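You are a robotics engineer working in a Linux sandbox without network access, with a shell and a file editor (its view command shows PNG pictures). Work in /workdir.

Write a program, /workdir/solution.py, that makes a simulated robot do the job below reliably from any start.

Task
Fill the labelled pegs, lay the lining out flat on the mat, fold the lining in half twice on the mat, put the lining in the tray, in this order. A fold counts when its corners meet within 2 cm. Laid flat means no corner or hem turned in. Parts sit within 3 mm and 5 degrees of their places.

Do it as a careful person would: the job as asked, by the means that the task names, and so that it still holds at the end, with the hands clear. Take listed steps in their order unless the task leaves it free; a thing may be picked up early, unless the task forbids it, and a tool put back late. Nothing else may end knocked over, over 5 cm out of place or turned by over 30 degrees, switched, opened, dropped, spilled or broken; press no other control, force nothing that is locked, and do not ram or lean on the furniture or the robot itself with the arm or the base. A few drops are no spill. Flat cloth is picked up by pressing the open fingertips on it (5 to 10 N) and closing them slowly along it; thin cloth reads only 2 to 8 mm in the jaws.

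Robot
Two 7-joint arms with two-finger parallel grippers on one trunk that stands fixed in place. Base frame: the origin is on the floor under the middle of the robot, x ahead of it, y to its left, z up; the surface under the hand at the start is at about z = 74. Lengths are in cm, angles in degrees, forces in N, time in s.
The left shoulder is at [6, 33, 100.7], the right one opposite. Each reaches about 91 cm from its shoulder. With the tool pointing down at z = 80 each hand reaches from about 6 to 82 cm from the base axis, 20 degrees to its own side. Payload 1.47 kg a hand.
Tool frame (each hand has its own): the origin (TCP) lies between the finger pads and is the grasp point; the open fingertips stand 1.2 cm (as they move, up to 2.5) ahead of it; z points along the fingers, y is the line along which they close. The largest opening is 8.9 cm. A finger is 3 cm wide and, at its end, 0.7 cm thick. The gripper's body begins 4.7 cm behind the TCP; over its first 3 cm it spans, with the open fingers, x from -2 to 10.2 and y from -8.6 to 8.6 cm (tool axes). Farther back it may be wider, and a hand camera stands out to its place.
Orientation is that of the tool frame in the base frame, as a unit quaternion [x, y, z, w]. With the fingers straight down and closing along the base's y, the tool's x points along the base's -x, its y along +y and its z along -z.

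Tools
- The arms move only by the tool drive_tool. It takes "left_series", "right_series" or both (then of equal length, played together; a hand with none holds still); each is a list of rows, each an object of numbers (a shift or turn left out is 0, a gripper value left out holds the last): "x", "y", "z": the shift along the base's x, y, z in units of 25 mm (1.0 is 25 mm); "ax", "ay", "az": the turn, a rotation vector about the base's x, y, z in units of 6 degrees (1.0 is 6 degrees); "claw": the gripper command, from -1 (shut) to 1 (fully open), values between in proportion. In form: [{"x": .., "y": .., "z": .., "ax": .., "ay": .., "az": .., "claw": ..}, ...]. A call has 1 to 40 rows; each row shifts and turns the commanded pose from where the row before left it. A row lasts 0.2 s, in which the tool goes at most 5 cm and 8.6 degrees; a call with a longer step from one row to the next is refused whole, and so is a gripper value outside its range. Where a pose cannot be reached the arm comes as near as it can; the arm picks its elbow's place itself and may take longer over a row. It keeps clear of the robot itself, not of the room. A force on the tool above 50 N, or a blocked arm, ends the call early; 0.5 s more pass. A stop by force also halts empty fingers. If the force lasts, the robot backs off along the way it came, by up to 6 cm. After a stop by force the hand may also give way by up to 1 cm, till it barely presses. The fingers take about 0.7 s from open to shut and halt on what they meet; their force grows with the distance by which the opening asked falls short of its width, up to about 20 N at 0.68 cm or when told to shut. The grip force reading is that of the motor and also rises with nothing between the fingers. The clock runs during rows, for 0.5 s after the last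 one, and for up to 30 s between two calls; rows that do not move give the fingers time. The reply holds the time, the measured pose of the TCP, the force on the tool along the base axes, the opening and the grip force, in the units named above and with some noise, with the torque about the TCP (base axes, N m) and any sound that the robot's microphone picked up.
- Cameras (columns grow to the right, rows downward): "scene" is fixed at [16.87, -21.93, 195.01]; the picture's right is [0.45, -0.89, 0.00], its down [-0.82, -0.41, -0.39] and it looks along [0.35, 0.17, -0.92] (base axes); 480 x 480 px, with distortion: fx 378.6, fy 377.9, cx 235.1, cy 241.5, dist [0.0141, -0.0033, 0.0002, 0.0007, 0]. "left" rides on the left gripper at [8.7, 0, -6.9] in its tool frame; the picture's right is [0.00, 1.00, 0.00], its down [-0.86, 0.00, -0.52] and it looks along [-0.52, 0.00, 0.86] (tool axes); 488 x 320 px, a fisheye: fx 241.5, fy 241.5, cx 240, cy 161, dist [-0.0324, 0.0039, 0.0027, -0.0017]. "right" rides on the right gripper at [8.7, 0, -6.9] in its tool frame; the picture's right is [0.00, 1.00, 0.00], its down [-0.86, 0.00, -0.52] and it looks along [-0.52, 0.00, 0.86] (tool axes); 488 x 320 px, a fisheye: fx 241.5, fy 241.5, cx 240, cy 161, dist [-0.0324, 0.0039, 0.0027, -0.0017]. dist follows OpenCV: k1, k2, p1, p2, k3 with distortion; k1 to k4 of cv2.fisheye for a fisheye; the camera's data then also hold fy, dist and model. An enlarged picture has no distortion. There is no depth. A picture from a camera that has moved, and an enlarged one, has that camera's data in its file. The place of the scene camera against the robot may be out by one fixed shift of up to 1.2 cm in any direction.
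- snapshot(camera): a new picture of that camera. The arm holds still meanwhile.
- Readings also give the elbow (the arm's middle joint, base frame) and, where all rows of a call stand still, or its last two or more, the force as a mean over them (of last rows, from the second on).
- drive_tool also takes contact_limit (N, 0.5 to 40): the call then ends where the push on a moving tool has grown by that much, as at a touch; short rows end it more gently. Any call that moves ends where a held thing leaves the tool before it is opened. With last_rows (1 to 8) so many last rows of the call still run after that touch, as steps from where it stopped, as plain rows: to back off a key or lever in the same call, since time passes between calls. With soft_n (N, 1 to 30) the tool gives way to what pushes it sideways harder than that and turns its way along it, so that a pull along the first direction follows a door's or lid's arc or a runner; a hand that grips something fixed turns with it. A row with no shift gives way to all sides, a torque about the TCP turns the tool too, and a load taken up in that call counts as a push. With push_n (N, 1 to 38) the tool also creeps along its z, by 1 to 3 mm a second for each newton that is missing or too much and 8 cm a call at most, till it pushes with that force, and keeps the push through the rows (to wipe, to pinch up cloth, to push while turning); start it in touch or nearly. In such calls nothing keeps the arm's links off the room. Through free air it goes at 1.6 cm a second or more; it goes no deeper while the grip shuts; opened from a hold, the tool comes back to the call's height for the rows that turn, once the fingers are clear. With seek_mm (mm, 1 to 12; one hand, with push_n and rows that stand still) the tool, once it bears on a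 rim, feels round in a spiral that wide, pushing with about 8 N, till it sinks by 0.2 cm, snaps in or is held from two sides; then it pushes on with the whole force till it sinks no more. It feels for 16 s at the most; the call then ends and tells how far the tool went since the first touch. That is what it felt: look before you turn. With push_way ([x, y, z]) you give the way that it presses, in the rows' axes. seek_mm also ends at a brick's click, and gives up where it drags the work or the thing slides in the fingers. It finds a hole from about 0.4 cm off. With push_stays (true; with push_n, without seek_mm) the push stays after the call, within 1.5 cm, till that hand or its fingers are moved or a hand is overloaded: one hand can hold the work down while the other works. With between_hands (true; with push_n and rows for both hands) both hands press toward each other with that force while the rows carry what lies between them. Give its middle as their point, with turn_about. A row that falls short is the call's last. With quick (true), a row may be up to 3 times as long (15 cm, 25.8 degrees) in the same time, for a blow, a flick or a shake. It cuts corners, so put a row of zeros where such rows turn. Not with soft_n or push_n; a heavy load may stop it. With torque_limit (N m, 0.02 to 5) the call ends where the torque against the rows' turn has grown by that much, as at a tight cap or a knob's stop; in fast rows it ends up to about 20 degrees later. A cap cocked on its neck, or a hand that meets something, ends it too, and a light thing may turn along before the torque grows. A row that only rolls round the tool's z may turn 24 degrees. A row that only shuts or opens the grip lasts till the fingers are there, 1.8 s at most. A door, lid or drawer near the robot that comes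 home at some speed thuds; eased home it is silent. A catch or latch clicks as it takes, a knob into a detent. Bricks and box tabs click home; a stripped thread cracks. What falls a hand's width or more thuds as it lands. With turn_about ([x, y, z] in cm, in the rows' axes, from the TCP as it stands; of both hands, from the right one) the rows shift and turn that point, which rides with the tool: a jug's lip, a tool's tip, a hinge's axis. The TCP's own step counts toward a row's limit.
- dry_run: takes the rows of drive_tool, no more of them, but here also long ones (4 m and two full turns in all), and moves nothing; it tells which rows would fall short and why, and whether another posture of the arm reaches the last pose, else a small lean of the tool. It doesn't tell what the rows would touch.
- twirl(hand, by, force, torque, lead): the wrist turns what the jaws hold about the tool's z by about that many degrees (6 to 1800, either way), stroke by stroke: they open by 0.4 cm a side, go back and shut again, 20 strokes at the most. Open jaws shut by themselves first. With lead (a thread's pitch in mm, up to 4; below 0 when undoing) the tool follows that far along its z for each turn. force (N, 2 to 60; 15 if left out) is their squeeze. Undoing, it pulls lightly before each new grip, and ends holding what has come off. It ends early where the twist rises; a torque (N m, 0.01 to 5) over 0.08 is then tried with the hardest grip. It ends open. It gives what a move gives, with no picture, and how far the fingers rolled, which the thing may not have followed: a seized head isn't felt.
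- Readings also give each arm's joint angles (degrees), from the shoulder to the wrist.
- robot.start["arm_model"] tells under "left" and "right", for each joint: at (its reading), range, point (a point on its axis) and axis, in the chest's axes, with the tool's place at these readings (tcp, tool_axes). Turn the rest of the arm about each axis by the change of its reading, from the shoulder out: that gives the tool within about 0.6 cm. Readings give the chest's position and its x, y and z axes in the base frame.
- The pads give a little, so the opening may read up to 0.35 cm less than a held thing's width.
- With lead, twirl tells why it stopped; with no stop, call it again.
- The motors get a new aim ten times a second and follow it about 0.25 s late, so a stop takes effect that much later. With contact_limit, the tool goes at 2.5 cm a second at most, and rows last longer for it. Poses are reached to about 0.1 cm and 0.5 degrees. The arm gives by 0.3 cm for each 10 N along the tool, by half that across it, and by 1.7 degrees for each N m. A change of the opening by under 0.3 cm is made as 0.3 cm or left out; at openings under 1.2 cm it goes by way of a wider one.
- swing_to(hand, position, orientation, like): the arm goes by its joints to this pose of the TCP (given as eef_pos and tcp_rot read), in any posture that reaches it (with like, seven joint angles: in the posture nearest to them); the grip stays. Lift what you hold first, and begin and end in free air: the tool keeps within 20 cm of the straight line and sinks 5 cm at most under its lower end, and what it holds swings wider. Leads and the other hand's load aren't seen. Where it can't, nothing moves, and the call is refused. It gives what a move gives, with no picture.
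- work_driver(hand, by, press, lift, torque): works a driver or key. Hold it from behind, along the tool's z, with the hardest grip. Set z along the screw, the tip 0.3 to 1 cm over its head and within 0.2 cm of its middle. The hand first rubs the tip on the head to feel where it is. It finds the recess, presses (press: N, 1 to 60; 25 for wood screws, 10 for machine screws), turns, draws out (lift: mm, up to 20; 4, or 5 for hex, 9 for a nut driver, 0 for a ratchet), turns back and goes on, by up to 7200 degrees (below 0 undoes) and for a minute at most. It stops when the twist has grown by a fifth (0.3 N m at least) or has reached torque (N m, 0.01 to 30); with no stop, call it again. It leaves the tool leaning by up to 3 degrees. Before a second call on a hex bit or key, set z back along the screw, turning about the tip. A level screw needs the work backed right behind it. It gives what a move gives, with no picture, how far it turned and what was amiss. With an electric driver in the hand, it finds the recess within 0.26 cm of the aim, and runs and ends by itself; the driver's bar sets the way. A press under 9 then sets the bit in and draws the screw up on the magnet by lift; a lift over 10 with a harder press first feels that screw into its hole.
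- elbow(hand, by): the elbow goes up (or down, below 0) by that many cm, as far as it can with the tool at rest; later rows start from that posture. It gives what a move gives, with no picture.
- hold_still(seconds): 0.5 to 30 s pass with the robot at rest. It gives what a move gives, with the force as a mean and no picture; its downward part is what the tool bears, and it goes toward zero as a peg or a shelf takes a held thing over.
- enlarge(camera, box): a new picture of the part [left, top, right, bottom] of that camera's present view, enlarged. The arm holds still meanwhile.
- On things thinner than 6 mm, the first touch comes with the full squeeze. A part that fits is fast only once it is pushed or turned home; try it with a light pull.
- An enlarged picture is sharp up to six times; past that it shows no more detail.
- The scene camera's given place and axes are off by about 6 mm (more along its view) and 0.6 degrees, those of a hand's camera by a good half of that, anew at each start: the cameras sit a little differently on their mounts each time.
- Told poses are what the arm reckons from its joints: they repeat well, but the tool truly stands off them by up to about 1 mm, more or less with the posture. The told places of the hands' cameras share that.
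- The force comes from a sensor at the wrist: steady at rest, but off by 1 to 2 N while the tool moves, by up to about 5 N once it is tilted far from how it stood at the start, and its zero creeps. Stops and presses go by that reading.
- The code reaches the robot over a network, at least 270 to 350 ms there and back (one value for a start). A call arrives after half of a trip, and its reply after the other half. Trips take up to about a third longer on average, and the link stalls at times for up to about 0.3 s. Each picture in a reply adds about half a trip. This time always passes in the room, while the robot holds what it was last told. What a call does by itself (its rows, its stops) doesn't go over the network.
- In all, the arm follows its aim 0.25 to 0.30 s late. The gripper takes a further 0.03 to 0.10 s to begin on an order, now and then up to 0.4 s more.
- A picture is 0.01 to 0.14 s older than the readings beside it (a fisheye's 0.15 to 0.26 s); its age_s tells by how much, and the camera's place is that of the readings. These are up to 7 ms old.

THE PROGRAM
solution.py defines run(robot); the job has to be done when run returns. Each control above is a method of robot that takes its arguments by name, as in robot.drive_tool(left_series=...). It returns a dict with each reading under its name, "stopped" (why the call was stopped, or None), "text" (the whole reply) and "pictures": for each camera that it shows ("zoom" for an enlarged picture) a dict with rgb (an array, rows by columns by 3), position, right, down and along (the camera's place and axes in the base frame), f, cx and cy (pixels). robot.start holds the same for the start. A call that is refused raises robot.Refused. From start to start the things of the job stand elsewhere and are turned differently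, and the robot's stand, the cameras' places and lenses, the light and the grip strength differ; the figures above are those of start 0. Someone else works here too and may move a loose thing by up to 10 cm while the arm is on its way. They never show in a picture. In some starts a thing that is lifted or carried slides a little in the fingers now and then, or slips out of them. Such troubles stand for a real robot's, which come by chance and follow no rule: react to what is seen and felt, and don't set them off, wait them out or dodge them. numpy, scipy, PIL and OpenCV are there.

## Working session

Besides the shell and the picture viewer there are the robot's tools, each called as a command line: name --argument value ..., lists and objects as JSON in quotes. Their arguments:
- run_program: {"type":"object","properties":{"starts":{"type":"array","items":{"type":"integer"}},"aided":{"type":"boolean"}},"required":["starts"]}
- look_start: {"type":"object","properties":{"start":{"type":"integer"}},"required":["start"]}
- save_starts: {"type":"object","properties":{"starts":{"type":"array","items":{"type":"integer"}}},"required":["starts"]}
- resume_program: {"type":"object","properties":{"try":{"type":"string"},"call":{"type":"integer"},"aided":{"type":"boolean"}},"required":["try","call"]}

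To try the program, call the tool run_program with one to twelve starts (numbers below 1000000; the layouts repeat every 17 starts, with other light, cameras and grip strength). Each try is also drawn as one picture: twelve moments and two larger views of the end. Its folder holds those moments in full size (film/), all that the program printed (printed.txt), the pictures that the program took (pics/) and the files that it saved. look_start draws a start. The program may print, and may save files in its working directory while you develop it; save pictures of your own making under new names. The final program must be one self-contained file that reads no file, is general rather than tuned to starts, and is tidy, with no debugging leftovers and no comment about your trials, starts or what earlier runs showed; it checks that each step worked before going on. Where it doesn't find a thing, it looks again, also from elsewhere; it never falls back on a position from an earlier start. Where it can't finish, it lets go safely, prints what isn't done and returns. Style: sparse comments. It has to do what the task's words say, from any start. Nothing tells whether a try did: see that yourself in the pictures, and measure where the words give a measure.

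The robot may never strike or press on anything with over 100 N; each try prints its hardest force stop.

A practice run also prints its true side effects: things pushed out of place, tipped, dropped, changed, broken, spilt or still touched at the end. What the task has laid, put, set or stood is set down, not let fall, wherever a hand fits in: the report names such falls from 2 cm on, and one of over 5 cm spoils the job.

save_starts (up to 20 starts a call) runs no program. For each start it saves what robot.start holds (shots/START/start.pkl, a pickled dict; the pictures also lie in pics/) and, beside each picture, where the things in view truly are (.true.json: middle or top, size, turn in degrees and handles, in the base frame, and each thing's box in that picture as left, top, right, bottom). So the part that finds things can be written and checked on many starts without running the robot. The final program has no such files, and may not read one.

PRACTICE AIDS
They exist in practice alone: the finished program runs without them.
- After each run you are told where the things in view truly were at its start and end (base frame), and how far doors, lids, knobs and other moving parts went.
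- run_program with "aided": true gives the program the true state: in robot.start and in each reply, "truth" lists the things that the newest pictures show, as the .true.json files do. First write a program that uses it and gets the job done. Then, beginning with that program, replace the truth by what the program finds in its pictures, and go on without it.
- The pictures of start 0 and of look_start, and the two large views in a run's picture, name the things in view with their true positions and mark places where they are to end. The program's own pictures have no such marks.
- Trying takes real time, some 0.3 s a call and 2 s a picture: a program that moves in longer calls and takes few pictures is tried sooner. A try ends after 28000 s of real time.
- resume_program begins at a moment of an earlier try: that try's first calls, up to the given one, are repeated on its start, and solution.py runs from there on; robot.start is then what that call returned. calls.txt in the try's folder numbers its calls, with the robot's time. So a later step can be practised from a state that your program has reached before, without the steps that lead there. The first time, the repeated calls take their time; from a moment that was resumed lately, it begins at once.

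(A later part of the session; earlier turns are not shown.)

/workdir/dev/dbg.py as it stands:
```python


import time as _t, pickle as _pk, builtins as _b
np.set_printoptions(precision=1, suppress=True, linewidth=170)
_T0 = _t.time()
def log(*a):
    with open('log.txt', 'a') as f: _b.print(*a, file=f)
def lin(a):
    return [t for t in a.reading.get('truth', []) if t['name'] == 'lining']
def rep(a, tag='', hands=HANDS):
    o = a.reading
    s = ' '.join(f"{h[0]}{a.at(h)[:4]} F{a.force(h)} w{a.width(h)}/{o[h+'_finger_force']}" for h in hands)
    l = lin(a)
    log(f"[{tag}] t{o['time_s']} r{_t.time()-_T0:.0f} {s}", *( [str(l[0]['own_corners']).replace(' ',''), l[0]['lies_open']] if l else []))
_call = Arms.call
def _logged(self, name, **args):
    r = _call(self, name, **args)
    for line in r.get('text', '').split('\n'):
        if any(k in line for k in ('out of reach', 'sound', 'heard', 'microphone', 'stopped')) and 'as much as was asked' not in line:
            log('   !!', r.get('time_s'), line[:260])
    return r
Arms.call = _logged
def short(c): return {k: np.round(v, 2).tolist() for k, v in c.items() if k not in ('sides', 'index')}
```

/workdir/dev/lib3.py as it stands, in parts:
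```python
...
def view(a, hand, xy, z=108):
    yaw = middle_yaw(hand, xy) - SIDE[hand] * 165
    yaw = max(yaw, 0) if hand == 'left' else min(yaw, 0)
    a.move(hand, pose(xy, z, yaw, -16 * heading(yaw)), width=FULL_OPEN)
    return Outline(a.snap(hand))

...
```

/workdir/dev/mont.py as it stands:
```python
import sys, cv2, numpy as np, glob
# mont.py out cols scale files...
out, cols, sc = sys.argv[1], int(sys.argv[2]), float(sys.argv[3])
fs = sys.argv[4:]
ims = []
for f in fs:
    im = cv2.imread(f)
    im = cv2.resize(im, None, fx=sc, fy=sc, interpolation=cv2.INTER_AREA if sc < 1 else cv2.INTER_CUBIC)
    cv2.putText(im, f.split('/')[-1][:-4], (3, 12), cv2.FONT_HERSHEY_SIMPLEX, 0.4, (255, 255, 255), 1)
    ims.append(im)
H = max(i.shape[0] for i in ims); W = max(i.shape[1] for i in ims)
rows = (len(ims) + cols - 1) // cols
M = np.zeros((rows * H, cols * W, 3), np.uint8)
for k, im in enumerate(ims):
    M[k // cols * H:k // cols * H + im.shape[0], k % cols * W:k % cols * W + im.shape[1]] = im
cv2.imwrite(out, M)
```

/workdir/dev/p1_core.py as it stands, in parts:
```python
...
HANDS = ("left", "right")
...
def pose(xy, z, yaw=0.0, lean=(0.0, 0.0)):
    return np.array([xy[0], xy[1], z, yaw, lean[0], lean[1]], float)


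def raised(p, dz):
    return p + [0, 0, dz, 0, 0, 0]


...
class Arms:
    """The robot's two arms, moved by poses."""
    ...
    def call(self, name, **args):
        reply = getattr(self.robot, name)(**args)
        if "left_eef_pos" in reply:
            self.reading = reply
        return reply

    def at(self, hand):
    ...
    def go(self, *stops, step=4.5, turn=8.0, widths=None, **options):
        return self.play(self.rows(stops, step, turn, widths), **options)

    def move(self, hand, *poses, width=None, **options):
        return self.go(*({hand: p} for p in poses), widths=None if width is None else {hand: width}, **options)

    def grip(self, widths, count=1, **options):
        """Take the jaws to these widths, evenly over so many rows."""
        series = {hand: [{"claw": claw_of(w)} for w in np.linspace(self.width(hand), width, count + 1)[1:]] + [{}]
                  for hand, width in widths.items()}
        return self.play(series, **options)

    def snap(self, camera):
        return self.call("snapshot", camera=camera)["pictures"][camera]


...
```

resume_program --try "009_start3" --call 22 --aided true

```text
start 3: the program ran to its end; ended at 90 s after 16 calls; force stops 0; side effects: none; picture: runs/013_start3/film.png
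truly, at the start (base frame, cm): spool of red thread middle [31.9, 15.8, 77.3], turned -26.0 degrees; roll of teal binding middle [30.7, 33.3, 75.8], turned 163.0 degrees; roll of black webbing middle [32.5, 22.4, 76.0], turned -97.0 degrees; lining middle [49.7, 19.2, 76.0], its own corners [[46.0, 21.7, 74.1], [41.8, 11.9, 75.5], [58.5, 20.6, 74.1], [52.6, 33.5, 74.1]], 28% lying open; mat top [54.5, -8.0, 74.0], turned -90.0 degrees; tray top [37.7, -42.0, 74.5], turned -90.0 degrees; trimmings board middle [30.6, 25.6, 74.4], turned -102.0 degrees; leaflet middle [77.5, -13.3, 87.3], turned -72.0 degrees; tray middle [41.5, -42.0, 76.5], turned -90.0 degrees
truly, at the end (base frame, cm): spool of red thread middle [31.9, 15.8, 77.3], turned -26.0 degrees; roll of teal binding middle [30.7, 33.3, 75.8], turned 163.0 degrees; roll of black webbing middle [32.5, 22.4, 76.0], turned -97.0 degrees; lining middle [39.3, -8.9, 74.2], its own corners [[25.0, 8.1, 76.4], [24.4, -27.4, 74.1], [49.4, -28.2, 74.1], [48.0, 11.0, 74.1]], 83% lying open; mat top [54.5, -8.0, 74.0], turned -90.0 degrees; tray top [37.7, -42.0, 74.5], turned -90.0 degrees; trimmings board middle [30.6, 25.6, 74.4], turned -102.0 degrees
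[pinched] t64.5 r14 l[ 35.1   3.8  76.7 -13. ] F[ 0.  -0.1  6.8] w0.33/21.4 r[ 54.  -24.2  79.   -0.2] F[-0.2  0.5 -0. ] w0.24/21.7 [[35.0,3.9,76.3],[54.3,-24.8,75.7],[41.1,-4.3,74.1],[56.3,22.5,74.1]] 0.58
[up] t69.2 r26 l[ 58.    6.6 111.9 -20.1] F[ 0.1 -0.4  0. ] w0.33/22.2 r[ 58.  -25.6 112.  -44.6] F[ 0.   0.  -0.1] w0.24/22.3 [[57.9,6.6,111.5],[57.8,-26.2,108.7],[59.5,-27.3,81.5],[63.6,10.6,82.8]] 0.21
[taut] t71.0 r30 l[ 58.    6.8 112.   -0.6] F[-0.2 -2.  -0.3] w0.33/21.3 r[ 58.1 -25.8 112.  -45. ] F[ 0.3  2.  -0.2] w0.24/21.7 [[57.8,6.9,111.6],[57.8,-26.3,108.7],[60.1,-27.1,81.5],[60.0,11.4,82.8]] 0.16
gap 32.11023458977258
[hang] t72.9 r33 l[ 58.    6.9 112.   -0.6] F[-0.1 -2.4 -0.2] w0.33/21.6 r[ 58.1 -25.8 112.  -45. ] F[ 0.4  2.4 -0.2] w0.24/21.9 [[57.9,6.9,111.5],[57.8,-26.3,108.7],[60.1,-27.1,81.5],[60.8,11.4,82.7]] 0.17
[laid] t79.8 r52 l[ 25.6   6.7  77.  -20.1] F[ 0.2 -0.1  0.2] w0.33/22.1 r[ 25.4 -25.7  76.9 -45. ] F[ 0.1  0.1 -0.3] w0.24/21.5 [[25.3,6.8,76.6],[24.9,-26.5,74.1],[49.4,-28.2,74.1],[47.9,11.1,74.1]] 0.82
[flat] t89.1 r67 l[ 35.   35.  100.   19.7] F[ 0.2  0.1 -0.1] w4.05/0.1 r[ 42.   -9.4 112.    0.2] F[-0.1 -0.1  0.6] w8.89/0.0 [[25.0,8.1,76.4],[24.4,-27.4,74.1],[49.4,-28.2,74.1],[48.0,11.0,74.1]] 0.83
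1108.0502957865644
{'tip': [24.3, -26.98], 'inward': [0.81, 0.58], 'angle': 139.26, 'crooked': 0.09, 'blunt': 0.22}
{'tip': [27.07, -28.92], 'inward': [0.25, 0.97], 'angle': 137.98, 'crooked': 0.13, 'blunt': 0.32}
{'tip': [52.92, -28.89], 'inward': [-0.64, 0.76], 'angle': 90.26, 'crooked': 0.05, 'blunt': 0.48}
{'tip': [51.49, 12.51], 'inward': [-0.59, -0.81], 'angle': 80.91, 'crooked': 0.05, 'blunt': 0.51}
{'tip': [23.05, 8.32], 'inward': [0.86, -0.51], 'angle': 55.13, 'crooked': 0.19, 'blunt': 0.37}
```

```bash
cd /workdir; python3 dev/mont.py tmp/a.png 4 0.75 $(ls runs/013_start3/pics/*.png | tail -4)
```

```text
(no output)
```

View /workdir/tmp/a.png

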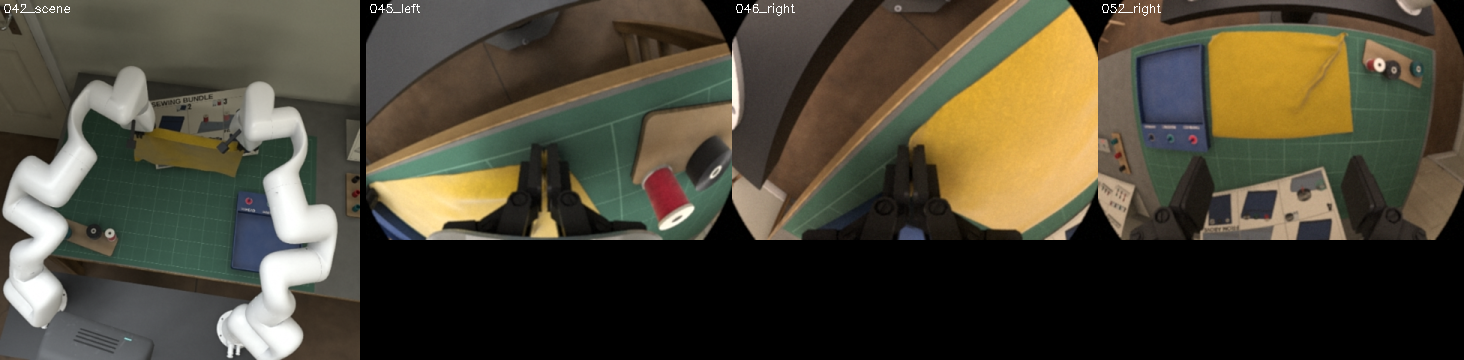

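```bash
cd /workdir/dev
tail -16 ../runs/013_start3/calls.txt | tr '\n' ';'; cat > e4.py <<'EOF'
def run(robot):
    a = Arms(robot)
    yc=-9.5; gap=32.2
    def P(x,z,yl=0,yr=-90): return {'left':pose([x,yc+gap/2],z,yl),'right':pose([x,yc-gap/2],z,yr)}
    a.go(P(40,112),P(17,110,20),step=3)
    a.call('hold_still',seconds=1)
    a.go(P(17,101,20),step=2)
    rep(a,'gap')
    a.snap('scene')
    a.go(P(25,96,20),P(40,82,20,-110),P(50,78,20,-135),P(53,77,20,-135),step=2)
    rep(a, 'laid')
    a.snap('right')
    a.grip({'left': 4, 'right': 4}, 1)
    a.go({h: raised(a.at(h), 6) for h in HANDS})
    a.move('left', pose([35, 35], 100, 20))
    o = view(a, 'right', [42, yc], 112)
    a.call('enlarge',camera='right',box=[120,0,370,220])
    rep(a, 'flat')
    log(o.area)
    print(open('log.txt').read()[-1800:])
EOF
cat p1_core.py p2_clothsee.py dbg.py lib3.py e4.py > ../solution.py
```

```text
23 59.9 s drive_tool;24 61.4 s drive_tool;25 64.5 s drive_tool;26 65.5 s drive_tool;27 69.2 s drive_tool;28 71.0 s drive_tool;29 72.9 s hold_still;30 73.2 s snapshot;31 79.8 s drive_tool;32 80.2 s snapshot;33 80.6 s snapshot;34 82.6 s drive_tool;35 83.9 s drive_tool;36 86.4 s drive_tool;37 89.1 s drive_tool;38 89.4 s snapshot;
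```

```bash
cd /workdir; ls; ls dev runs; cat dev/p1_core.py
```

```text
dev
pics
runs
shots
solution.py
start0
tmp
dev:
base0.py
dbg.py
e1.py
e2.py
e3.py
e4.py
lib3.py
mont.py
p1_core.py
p2_clothsee.py
t1.py

runs:
002_start0
003_start0
004_start0
005_start0
006_start0
007_start0
008_start3
008_start4
008_start7
008_start8
009_start15
009_start3
009_start4
009_start5
009_start7
009_start8
010_start3
011_start3
012_start3
013_start3
"""Fill the tray's pegs, lay the lining flat, fold it twice and put it in the tray.

Lengths are in cm and angles in degrees, in the base frame. A hand's pose is
[x, y, z, yaw, lean x, lean y]: the lean is the way in which the fingers tilt from straight down.
"""
import cv2
import numpy as np
from scipy import ndimage, optimize
from scipy.spatial.transform import Rotation

HANDS = ("left", "right")
OTHER = {"left": "right", "right": "left"}
SIDE = {"left": 1.0, "right": -1.0}
SHOULDER = {"left": np.array([6.0, 33.0, 100.7]), "right": np.array([6.0, -33.0, 100.7])}
DOWN = np.diag([-1.0, 1.0, -1.0])
FULL_OPEN = 8.9
TABLE = 74.0


class Failed(Exception):
    """A step that could not be done."""


def heading(angle):
    return np.array([np.cos(np.radians(angle)), np.sin(np.radians(angle))])


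def bearing(v):
    return float(np.degrees(np.arctan2(v[1], v[0])))


def wrap(angle, period=360.0):
    return (angle + period / 2) % period - period / 2


def length(v):
    return float(np.linalg.norm(v))


def unit(v):
    return np.asarray(v, float) / max(length(v), 1e-9)


def left_of(v):
    return np.array([-v[1], v[0]])


def pose(xy, z, yaw=0.0, lean=(0.0, 0.0)):
    return np.array([xy[0], xy[1], z, yaw, lean[0], lean[1]], float)


def raised(p, dz):
    return p + [0, 0, dz, 0, 0, 0]


def axes_of(p):
    tilt = Rotation.from_rotvec([p[5], -p[4], 0.0], degrees=True)
    return (tilt * Rotation.from_euler("z", p[3], degrees=True)).as_matrix() @ DOWN


def middle_yaw(hand, xy):
    """The yaw at which the wrist's last joint is in the middle of its range."""
    return bearing(np.asarray(xy)[:2] - SHOULDER[hand][:2]) + 180.0 * SIDE[hand]


def yaw_choices(hand, xy, yaw, period=180.0, span=170.0):
    mid = middle_yaw(hand, xy)
    base = mid + wrap(yaw - mid, period)
    return [base + k * period for k in range(-4, 5) if abs(base + k * period - mid) <= span]


def spare_reach(hand, p):
    """By how much the arm could stretch farther at this pose."""
    along = axes_of(p)[:, 2]
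    v = p[:3] - 24.7 * along - SHOULDER[hand]
    axial = float(v @ along)
    return 64.6 - float(np.hypot(axial, length(v - axial * along) - 7.6))


def claw_of(width):
    return float(np.clip(2 * width / FULL_OPEN - 1, -1, 1))


class Arms:
    """The robot's two arms, moved by poses."""

    def __init__(self, robot):
        self.robot = robot
        self.reading = robot.start

    def call(self, name, **args):
        reply = getattr(self.robot, name)(**args)
        if "left_eef_pos" in reply:
            self.reading = reply
        return reply

    def at(self, hand):
        place = np.array(self.reading[hand + "_eef_pos"], float)
        axes = Rotation.from_quat(self.reading[hand + "_tcp_rot"]).as_matrix()
        along = axes[:, 2]
        lean = unit(along[:2]) * np.degrees(np.arctan2(length(along[:2]), -along[2]))
        level = Rotation.from_rotvec([-lean[1], lean[0], 0.0], degrees=True).as_matrix() @ axes @ DOWN
        guess = middle_yaw(hand, place) + SIDE[hand] * self.reading[hand + "_joint angles"][6]
        return pose(place, place[2], guess + wrap(bearing(level[:, 0]) - guess), lean)

    def width(self, hand):
        return float(self.reading[hand + "_grip_width"])

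    def force(self, hand):
        return np.array(self.reading.get(hand + "_mean force", self.reading[hand + "_wrist_force"]), float)

    def rows(self, stops, step=4.5, turn=8.0, widths=None):
        """Rows that take the hands through these stops, each a dict of hand and pose."""
        now = {hand: self.at(hand) for stop in stops for hand in stop}
        series = {hand: [] for hand in now}
        for stop in stops:
            spans = {hand: stop.get(hand, now[hand]) - now[hand] for hand in now}
            count = max(max(length(d[:3]) / step, length(d[3:]) / turn) for d in spans.values())
            count = max(1, int(np.ceil(count)))
            for hand, span in spans.items():
                for _ in range(count):
                    after = now[hand] + span / count
                    spin = Rotation.from_matrix(axes_of(after) @ axes_of(now[hand]).T).as_rotvec(degrees=True)
                    values = np.r_[span[:3] / count / 2.5, spin / 6.0]
                    series[hand].append(dict(zip(("x", "y", "z", "ax", "ay", "az"), map(float, values))))
                    now[hand] = after
        for hand, width in (widths or {}).items():
            series[hand][0]["claw"] = claw_of(width)
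        return series

    def play(self, series, **options):
        count = len(next(iter(series.values())))
        for first in range(0, count, 40):
            part = {hand + "_series": rows[first:first + 40] for hand, rows in series.items()}
            reply = self.call("drive_tool", **part, **options)
            if reply["stopped"]:
                break
        return reply

    def go(self, *stops, step=4.5, turn=8.0, widths=None, **options):
        return self.play(self.rows(stops, step, turn, widths), **options)

    def move(self, hand, *poses, width=None, **options):
        return self.go(*({hand: p} for p in poses), widths=None if width is None else {hand: width}, **options)

    def grip(self, widths, count=1, **options):
        """Take the jaws to these widths, evenly over so many rows."""
        series = {hand: [{"claw": claw_of(w)} for w in np.linspace(self.width(hand), width, count + 1)[1:]] + [{}]
                  for hand, width in widths.items()}
        return self.play(series, **options)

    def snap(self, camera):
        return self.call("snapshot", camera=camera)["pictures"][camera]


# ---------------------------------------------------------------- pictures

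def frame_of(picture):
    return np.array([picture["right"], picture["down"], picture["along"]], float)


def project(picture, points):
    """Pixels of points in the base frame."""
    local = (np.asarray(points, float) - picture["position"]) @ frame_of(picture).T
    radius = np.maximum(np.hypot(local[..., 0], local[..., 1]), 1e-9)
    if picture.get("model") == "fisheye":
        angle = np.minimum(np.arctan2(radius, local[..., 2]), 1.5)
        scale = angle * np.polyval(np.r_[picture["dist"][::-1], 1.0], angle ** 2) / radius
    else:
        scale = 1.0 / np.maximum(local[..., 2], 1e-3)
    return local[..., :2] * scale[..., None] * [picture["f"], picture.get("fy", picture["f"])] + [
        picture["cx"], picture["cy"]]


def rays(picture, pixels):
    """Unit directions in the base frame through these pixels."""
    flat = (np.asarray(pixels, float) - [picture["cx"], picture["cy"]]) / [
        picture["f"], picture.get("fy", picture["f"])]
    radius = np.maximum(np.linalg.norm(flat, axis=-1, keepdims=True), 1e-9)
    angle = np.arctan(radius)
    if picture.get("model") == "fisheye":
        angle = radius
        for _ in range(8):
            angle = radius / np.polyval(np.r_[picture["dist"][::-1], 1.0], angle ** 2)
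    return np.concatenate([flat / radius * np.sin(angle), np.cos(angle)], -1) @ frame_of(picture)


def on_level(picture, pixels, z):
    way = rays(picture, pixels)
    return picture["position"] + way * (z - picture["position"][2]) / np.minimum(way[..., 2:], -1e-3)


MAT_COLOUR = np.array([72.0, 105.0, 91.0])


def balanced(rgb, gain=None):
    """The picture with each channel scaled so that the green mat has its usual colour, and that scale."""
    image = rgb.astype(np.float32)
    if gain is None:
        hsv = cv2.cvtColor(image / 255, cv2.COLOR_RGB2HSV)
        mat = (hsv[..., 0] > 85) & (hsv[..., 0] < 200) & (hsv[..., 1] > 0.15) & (hsv[..., 2] > 0.15)
        gain = MAT_COLOUR / np.median(image[mat], axis=0) if mat.mean() > 0.02 else np.ones(3)
    return image * np.asarray(gain, np.float32), gain


def hsv_of(image):
    return cv2.cvtColor(np.maximum(image, 0).astype(np.float32) / 255, cv2.COLOR_RGB2HSV).transpose(2, 0, 1)
```

```bash
cd /workdir/dev; cat p2_clothsee.py dbg.py lib3.py e3.py e4.py
```

```text
# ---------------------------------------------------------------- seeing the lining

SPACING = 0.2


def clear_of_gripper(shape):
    """The part of a hand camera's picture that the open gripper and the lens's rim leave free."""
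    rows, cols = np.mgrid[:shape[0], :shape[1]]
    inside = (np.hypot(cols - 243.5, rows - 160) < 236) & (rows > 0)
    return inside & ((rows < 192) | ((abs(cols - 243.5) < 72) & (rows < 290)))


def lining_mask(image):
    hue, sat, val = hsv_of(cv2.GaussianBlur(image, (0, 0), 0.7))
    yellow = (hue > 36) & (hue < 75) & (val > 0.05)
    sure = cv2.morphologyEx((yellow & (sat > 0.56) & (val > 0.16)).astype(np.uint8), cv2.MORPH_OPEN, np.ones((3, 3)))
    likely = yellow & (sat > 0.30) & ((hue > 41) | (sat > 0.5))
    labels, _ = ndimage.label(likely)
    counts = np.bincount(labels[sure > 0], minlength=2)
    counts[0] = 0
    if counts.max() < 40:
        return np.zeros(image.shape[:2], bool)
    mask = cv2.morphologyEx((labels == counts.argmax()).astype(np.uint8), cv2.MORPH_CLOSE, np.ones((3, 3)))
    return ndimage.binary_fill_holes(mask)


def resampled(ring):
    ring = np.vstack([ring, ring[:1]])
    run = np.r_[0, np.cumsum(np.linalg.norm(np.diff(ring, axis=0), axis=1))]
    marks = np.arange(0, run[-1], SPACING)
    return np.stack([np.interp(marks, run, ring[:, k]) for k in (0, 1)], 1)


class Outline:
    """The lining's outline in one picture, on the level of the table, counter-clockwise."""

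    def __init__(self, picture):
        self.picture = picture
        self.mask = lining_mask(balanced(picture["rgb"])[0])
        if not self.mask.any():
            raise Failed("the lining is not in view")
        fine = cv2.resize(cv2.GaussianBlur(self.mask.astype(np.float32), (0, 0), 0.6), None, fx=3, fy=3) > 0.5
        ring = max(cv2.findContours(fine.astype(np.uint8), cv2.RETR_EXTERNAL, cv2.CHAIN_APPROX_NONE)[0], key=len)
        self.pixels = ndimage.gaussian_filter1d((ring[:, 0] - 1) / 3.0, 1.5, axis=0, mode="wrap")
        points = np.clip(on_level(picture, self.pixels, TABLE + 0.2)[:, :2], -150, 200)
        if cv2.contourArea(points.astype(np.float32), oriented=True) < 0:
            points = points[::-1]
        self.points = resampled(points)
        free = ndimage.binary_erosion(clear_of_gripper(self.mask.shape), iterations=2)
        spots = self.pixel_of(self.points)
        self.seen = free[spots[:, 1], spots[:, 0]]
        moments = cv2.moments(self.points.astype(np.float32))
        self.area = moments["m00"]
        self.middle = np.array([moments["m10"], moments["m01"]]) / max(self.area, 1e-6)

    def pixel_of(self, points):
        spots = project(self.picture, np.c_[points, np.full(len(points), TABLE + 0.2)])
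        return np.clip(np.round(spots), 0, np.array(self.mask.shape[::-1]) - 1).astype(int)

    def stretch(self, index, start, end):
        """The outline's points from so many cm after this point to so many."""
        steps = np.arange(round(start / SPACING), round(end / SPACING) + 1)
        return self.points[(index + steps) % len(self.points)]

    def corners(self, side=3.5):
        """Pointed places: dicts of tip, inward direction, opening angle and how crooked their sides are."""
        shift = round(2.0 / SPACING)
        ahead = np.roll(self.points, -shift, 0) - self.points
        behind = self.points - np.roll(self.points, shift, 0)
        turn = np.degrees(np.arctan2(behind[:, 0] * ahead[:, 1] - behind[:, 1] * ahead[:, 0], (ahead * behind).sum(1)))
        peaks = (turn == ndimage.maximum_filter1d(turn, 2 * shift + 1, mode="wrap")) & (turn > 28) & self.seen
        found = []
        for index in np.flatnonzero(peaks):
            tip, lines, crooked = self.points[index], [], 0.0
            for part in (self.stretch(index, 0.8, side), self.stretch(index, -side, -0.8)):
                mean = part.mean(0)
                way = np.linalg.svd(part - mean, full_matrices=False)[2][0]
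                lines.append((mean, way if way @ (mean - tip) > 0 else -way))
                crooked = max(crooked, float(np.std((part - mean) @ left_of(way))))
            (a, u), (b, v) = lines
            meet = a + u * np.linalg.lstsq(np.c_[u, -v], b - a, rcond=None)[0][0]
            found.append(dict(tip=meet if length(meet - tip) < 0.6 else tip, inward=unit(u + v), sides=(u, v),
                              angle=float(np.degrees(np.arccos(np.clip(u @ v, -1, 1)))), crooked=crooked,
                              blunt=length(meet - tip), index=index))
        return found


import time as _t, pickle as _pk, builtins as _b
np.set_printoptions(precision=1, suppress=True, linewidth=170)
_T0 = _t.time()
def log(*a):
    with open('log.txt', 'a') as f: _b.print(*a, file=f)
def lin(a):
    return [t for t in a.reading.get('truth', []) if t['name'] == 'lining']
def rep(a, tag='', hands=HANDS):
    o = a.reading
    s = ' '.join(f"{h[0]}{a.at(h)[:4]} F{a.force(h)} w{a.width(h)}/{o[h+'_finger_force']}" for h in hands)
    l = lin(a)
    log(f"[{tag}] t{o['time_s']} r{_t.time()-_T0:.0f} {s}", *( [str(l[0]['own_corners']).replace(' ',''), l[0]['lies_open']] if l else []))
_call = Arms.call
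def _logged(self, name, **args):
    r = _call(self, name, **args)
    for line in r.get('text', '').split('\n'):
        if any(k in line for k in ('out of reach', 'sound', 'heard', 'microphone', 'stopped')) and 'as much as was asked' not in line:
            log('   !!', r.get('time_s'), line[:260])
    return r
Arms.call = _logged
def short(c): return {k: np.round(v, 2).tolist() for k, v in c.items() if k not in ('sides', 'index')}

OFF = {}
def pinch(a, hand, c, inset=2.3, width=3.0, push=7.0, count=6, final=None):
    xy = c['tip'] + inset * c['inward']
    b = bearing(c['inward'])
    ch = yaw_choices(hand, xy, b + 90)
    if final is None: final = b
    yaw = min(ch, key=lambda y: abs(y + wrap(final - b) - SIDE[hand] * 50))
    OFF[hand] = wrap(yaw - b)
    top = pose(xy, max(84, min(a.at(hand)[2], 88)), yaw)
    a.move(hand, top, pose(xy, 77.4, yaw), width=width)
    a.move(hand, pose(xy, 75.0, yaw), step=0.5, contact_limit=3)
    a.play({hand: [{}] + [{"claw": claw_of(w)} for w in np.linspace(width, 0, count + 1)[1:]] + [{}]}, push_n=push)
    rep(a, 'pinched', [hand])

def facing(a, hand, xy, way):
    return min(yaw_choices(hand, xy, way + OFF[hand], 360, 178) or [a.at(hand)[3]], key=lambda y: abs(y - a.at(hand)[3]))

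def view(a, hand, xy, z=108):
    yaw = middle_yaw(hand, xy) - SIDE[hand] * 165
    yaw = max(yaw, 0) if hand == 'left' else min(yaw, 0)
    a.move(hand, pose(xy, z, yaw, -16 * heading(yaw)), width=FULL_OPEN)
    return Outline(a.snap(hand))

def hang_trail(a, hand):
    s = SIDE[hand]; o = OTHER[hand]
    p = a.at(hand)
    yaw = facing(a, hand, [44, s * 15], -90 * s)
    a.go({hand: raised(p, 25), o: pose([30, -s * 40], 100, -s * 20, [0, s * 35])},
         {hand: pose([44, s * 5], 127, yaw, [15, -s * 10])}, {hand: pose([44, -s * 8], 127, yaw, [20, -s * 25])}, widths={o: FULL_OPEN}, step=3.5)
    a.call('hold_still', seconds=1)
    rep(a, 'hang')
    pic = a.snap(o)
    m = lining_mask(balanced(pic['rgb'])[0])
    v, u = np.nonzero(m)
    d = rays(pic, np.c_[u, v]); top = a.at(hand)[:3]
    n = unit((top - pic['position'])[:2])
    t = ((top - pic['position'])[:2] @ n) / (d[:, :2] @ n)
    low = np.percentile(pic['position'][2] + t * d[:, 2], 0.1)
    L = top[2] - 2.3 - low
    log('length', L)
    z0 = min(127, TABLE + L + 2.3 + 4)
    drop = min(29, z0 - 82)
    a.go({hand: pose([44, -s * 8], z0, yaw, [20, -s * 25])},
         {hand: pose([44, s * (-8 + drop / 0.68)], z0 - drop, yaw)}, step=3)
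    rep(a, 'trailed')
    return L

def pair(a, mid, gap, z, spread):
    out = {}
    for h in HANDS:
        xy = np.array(mid) + [0, SIDE[h] * gap / 2]
        out[h] = pose(xy, z, facing(a, h, xy, -SIDE[h] * 90 + SIDE[h] * spread))
    return out

def stretch(a, mid, z, spread):
    gap = length(a.at('left')[:3] - a.at('right')[:3]) - 2
    a.go({h: raised(a.at(h), 4) for h in HANDS}, pair(a, mid, gap, z, spread), step=3)
    rep(a, 'up')
    a.go(pair(a, mid, 52, z, spread), step=0.5, contact_limit=4)
    rep(a, 'taut')
    return length(a.at('left')[:3] - a.at('right')[:3])

def pin(a, hand, xy, yaw, width, push=7.0, count=4):
    a.move(hand, pose(xy, min(a.at(hand)[2], 88), yaw), pose(xy, 77.2, yaw), width=width)
    a.move(hand, pose(xy, 75.0, yaw), step=0.5, contact_limit=3)
    a.play({hand: [{}] + [{"claw": claw_of(w)} for w in np.linspace(width, 0, count + 1)[1:]] + [{}]}, push_n=push)
def trial(a, hand, k, inw, rel, ins, side, w, push=7.0, count=4, zoom=True):
    tip=np.array(lin(a)[0]['own_corners'][k][:2])
    cl=heading(bearing(inw)+rel)
    other=left_of(cl)*np.sign(left_of(cl)@inw+1e-6)
    xy=tip+ins*cl+side*other
    yaw=min(yaw_choices(hand,xy,bearing(cl)+90),key=lambda y:abs(y-a.at(hand)[3]))
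    pin(a,hand,xy,yaw,w,push,count)
    w0=a.width(hand); p=a.at(hand)
    if zoom: a.call('enlarge',camera=hand,box=[130,110,360,290])
    a.move(hand,raised(p,4),step=2)
    c1=np.array(lin(a)[0]['own_corners'][k])-a.at(hand)[:3]; w1=a.width(hand)
    a.move(hand,raised(p,0.1),step=2)
    a.grip({hand:w},2)
    a.move(hand,raised(p,5))
    c2=np.array(lin(a)[0]['own_corners'][k])
    if zoom: a.call('enlarge',camera=hand,box=[130,70,360,250])
    log(f'k{k} rel{rel} ins{ins} side{side} w{w}: grip {w0} {w1} corner rel tcp {c1} after {c2-[*tip,74.1]} t{a.reading["time_s"]} r{_t.time()-_T0:.0f}')

OFF = {}
def pinch(a, hand, c, inset=2.3, width=3.0, push=7.0, count=6, final=None):
    xy = c['tip'] + inset * c['inward']
    b = bearing(c['inward'])
    ch = yaw_choices(hand, xy, b + 90)
    if final is None: final = b
    yaw = min(ch, key=lambda y: abs(y + wrap(final - b) - SIDE[hand] * 50))
    OFF[hand] = wrap(yaw - b)
    top = pose(xy, max(84, min(a.at(hand)[2], 88)), yaw)
    a.move(hand, top, pose(xy, 77.4, yaw), width=width)
    a.move(hand, pose(xy, 75.0, yaw), step=0.5, contact_limit=3)
    a.play({hand: [{}] + [{"claw": claw_of(w)} for w in np.linspace(width, 0, count + 1)[1:]] + [{}]}, push_n=push)
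    rep(a, 'pinched', [hand])

def facing(a, hand, xy, way):
    return min(yaw_choices(hand, xy, way + OFF[hand], 360, 178) or [a.at(hand)[3]], key=lambda y: abs(y - a.at(hand)[3]))

def view(a, hand, xy, z=108):
    yaw = middle_yaw(hand, xy) - SIDE[hand] * 165
    yaw = max(yaw, 0) if hand == 'left' else min(yaw, 0)
    a.move(hand, pose(xy, z, yaw, -16 * heading(yaw)), width=FULL_OPEN)
    return Outline(a.snap(hand))

def hang_trail(a, hand):
    s = SIDE[hand]; o = OTHER[hand]
    p = a.at(hand)
    yaw = facing(a, hand, [44, s * 15], -90 * s)
    a.go({hand: raised(p, 25), o: pose([30, -s * 40], 100, -s * 20, [0, s * 35])},
         {hand: pose([44, s * 5], 127, yaw, [15, -s * 10])}, {hand: pose([44, -s * 8], 127, yaw, [20, -s * 25])}, widths={o: FULL_OPEN}, step=3.5)
    a.call('hold_still', seconds=1)
    rep(a, 'hang')
    pic = a.snap(o)
    m = lining_mask(balanced(pic['rgb'])[0])
    v, u = np.nonzero(m)
    d = rays(pic, np.c_[u, v]); top = a.at(hand)[:3]
    n = unit((top - pic['position'])[:2])
    t = ((top - pic['position'])[:2] @ n) / (d[:, :2] @ n)
    low = np.percentile(pic['position'][2] + t * d[:, 2], 0.1)
    L = top[2] - 2.3 - low
    log('length', L)
    z0 = min(127, TABLE + L + 2.3 + 4)
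    drop = min(29, z0 - 82)
    a.go({hand: pose([44, -s * 8], z0, yaw, [20, -s * 25])},
         {hand: pose([44, s * (-8 + drop / 0.68)], z0 - drop, yaw)}, step=3)
    rep(a, 'trailed')
    return L

def pair(a, mid, gap, z, spread):
    out = {}
    for h in HANDS:
        xy = np.array(mid) + [0, SIDE[h] * gap / 2]
        out[h] = pose(xy, z, facing(a, h, xy, -SIDE[h] * 90 + SIDE[h] * spread))
    return out

def stretch(a, mid, z, spread):
    gap = length(a.at('left')[:3] - a.at('right')[:3]) - 2
    a.go({h: raised(a.at(h), 4) for h in HANDS}, pair(a, mid, gap, z, spread), step=3)
    rep(a, 'up')
    a.go(pair(a, mid, 52, z, spread), step=0.5, contact_limit=4)
    rep(a, 'taut')
    return length(a.at('left')[:3] - a.at('right')[:3])

def run(robot):
    a = Arms(robot)
    a.go({'left': pose([46, 28], 105, 10, [-16, 0]), 'right': pose([35, -35], 102, -10)})
    edge = [t for t in robot.start['truth'] if t['name'] == 'mat'][0]['top'][1] - 21.5
    o = Outline(a.snap('left'))
    cs = [c for c in o.corners() if spare_reach('left', pose(c['tip'], 77)) > 3 and c['tip'][0] < 64]
    c = min(cs, key=lambda c: abs(c['angle'] - 90) + 200 * c['crooked'])
    log(short(c))
    pinch(a, 'left', c, 2.5, 4.0, final=-90)
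    hand = 'left'
    for k in range(4):
        L = hang_trail(a, hand)
        free = OTHER[hand]
        o = view(a, free, [42, -SIDE[hand] * 12], 100)
        h = a.at(hand)[:2]
        c = max(o.corners(), key=lambda c: (h - c['tip'])[1] * SIDE[hand])
        log(short(c))
        pinch(a, free, c, final=SIDE[hand] * 90)
        if L > 43 or k >= 1:
            break
        a.grip({hand: 5})
        hand = free
    yc = edge + 7 + 23
    gap = stretch(a, [28, yc], 105, 0) - 0.5
    log('gap', gap)
    a.snap('scene')
    a.go(pair(a, [54, yc], gap, 79, 0), step=2.5)
    a.grip({'left': 4})
    a.move('left', raised(a.at('left'), 8))
    o = view(a, 'left', [40, yc + 5], 100)
    rep(a, 'diag')
    A = a.at('right')[:2]
    for c in o.corners(): log(short(c), length(c['tip'] - A))
    c = min(o.corners(), key=lambda c: abs(length(c['tip'] - A) - 38) + 0.2 * abs(c['angle'] - 90))
    pinch(a, 'left', c, final=-45)
    yc = edge + 21
    gap = stretch(a, [58, yc], 110, 45) - 0.5
    log('gap', gap)
    a.call('hold_still', seconds=1)
    a.snap('scene')
    a.go(pair(a, [40, yc], gap, 90, 45), pair(a, [27, yc], gap, 78, 45), pair(a, [25.5, yc], gap, 76.9, 45), step=2)
    rep(a, 'laid')
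    a.grip({'left': 3, 'right': 3}, 3)
    a.go({h: raised(a.at(h), 6) for h in HANDS})
    a.move('left', pose([35, 35], 100, 20))
    o = view(a, 'right', [42, yc], 112)
    rep(a, 'flat')
    log(o.area)
    for c in o.corners(): log(short(c))
    print(open('log.txt').read()[-600:])
def run(robot):
    a = Arms(robot)
    yc=-9.5; gap=32.2
    def P(x,z,yl=0,yr=-90): return {'left':pose([x,yc+gap/2],z,yl),'right':pose([x,yc-gap/2],z,yr)}
    a.go(P(40,112),P(17,110,20),step=3)
    a.call('hold_still',seconds=1)
    a.go(P(17,101,20),step=2)
    rep(a,'gap')
    a.snap('scene')
    a.go(P(25,96,20),P(40,82,20,-110),P(50,78,20,-135),P(53,77,20,-135),step=2)
    rep(a, 'laid')
    a.snap('right')
    a.grip({'left': 4, 'right': 4}, 1)
    a.go({h: raised(a.at(h), 6) for h in HANDS})
    a.move('left', pose([35, 35], 100, 20))
    o = view(a, 'right', [42, yc], 112)
    a.call('enlarge',camera='right',box=[120,0,370,220])
    rep(a, 'flat')
    log(o.area)
    print(open('log.txt').read()[-1800:])
```

resume_program --try "013_start3" --call 29 --aided true

```text
start 3: the program ran to its end; ended at 100 s after 12 calls; force stops 0; side effects: none; picture: runs/014_start3/film.png
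truly, at the start (base frame, cm): spool of red thread middle [31.9, 15.8, 77.3], turned -26.0 degrees; roll of teal binding middle [30.7, 33.3, 75.8], turned 163.0 degrees; roll of black webbing middle [32.5, 22.4, 76.0], turned -97.0 degrees; lining middle [49.7, 19.2, 76.0], its own corners [[46.0, 21.7, 74.1], [41.8, 11.9, 75.5], [58.5, 20.6, 74.1], [52.6, 33.5, 74.1]], 28% lying open; mat top [54.5, -8.0, 74.0], turned -90.0 degrees; tray top [37.7, -42.0, 74.5], turned -90.0 degrees; trimmings board middle [30.6, 25.6, 74.4], turned -102.0 degrees; leaflet middle [77.5, -13.3, 87.3], turned -72.0 degrees; tray middle [41.5, -42.0, 76.5], turned -90.0 degrees
truly, at the end (base frame, cm): spool of red thread middle [31.9, 15.8, 77.3], turned -26.0 degrees; roll of teal binding middle [30.7, 33.3, 75.8], turned 163.0 degrees; roll of black webbing middle [32.5, 22.4, 76.0], turned -97.0 degrees; lining middle [42.1, -6.2, 74.3], its own corners [[50.6, 7.4, 76.3], [53.4, -25.4, 76.0], [23.1, -22.9, 74.1], [30.5, 13.4, 76.1]], 91% lying open; mat top [54.5, -8.0, 74.0], turned -90.0 degrees; tray top [37.7, -42.0, 74.5], turned -90.0 degrees; trimmings board middle [30.6, 25.6, 74.4], turned -102.0 degrees
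[gap] t80.8 r55 l[ 17.    6.5 101.1  19.8] F[-0.3 -8.4 -0.5] w0.4/21.4 r[ 17.  -25.6 101.  -90.2] F[0.8 8.4 0. ] w0.24/21.8 [[16.8,6.6,100.8],[16.4,-25.7,97.7],[16.3,-26.7,70.3],[18.8,11.6,71.8]] 0.1
[laid] t87.0 r76 l[52.9  6.4 77.2 20.1] F[-0.5 -4.6  1. ] w0.33/22.4 r[  53.   -25.6   77.2 -135. ] F[-0.7  4.4  2.8] w0.2/22.6 [[52.6,6.4,76.8],[52.3,-24.7,74.4],[23.1,-22.9,74.1],[30.5,13.3,76.1]] 0.86
[flat] t98.4 r101 l[35.  34.9 99.9 20.4] F[ 0.  -0.3  0. ] w4.05/0.0 r[ 42.1  -9.5 112.1  -0.3] F[-0.1 -0.3  0. ] w8.89/0.0 [[50.6,7.4,76.3],[53.4,-25.4,76.0],[23.1,-22.9,74.1],[30.5,13.4,76.1]] 0.91
1230.397289655424
```

View /workdir/start0/pics/000_scene.png

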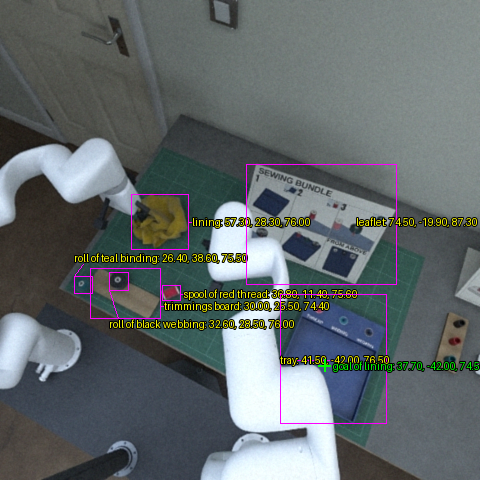

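```bash
cd /workdir; ls runs/014_start3 runs/014_start3/pics | head -60; python3 dev/mont.py tmp/m.png 2 1.3 $(ls runs/014_start3/pics/*.png | tail -4)
```

```text
runs/014_start3:
calls.txt
film
film.png
log.txt
pics
printed.txt
solution.py

runs/014_start3/pics:
047_scene.json
047_scene.png
050_right.json
050_right.png
056_right.json
056_right.png
057_zoom.json
057_zoom.png
```

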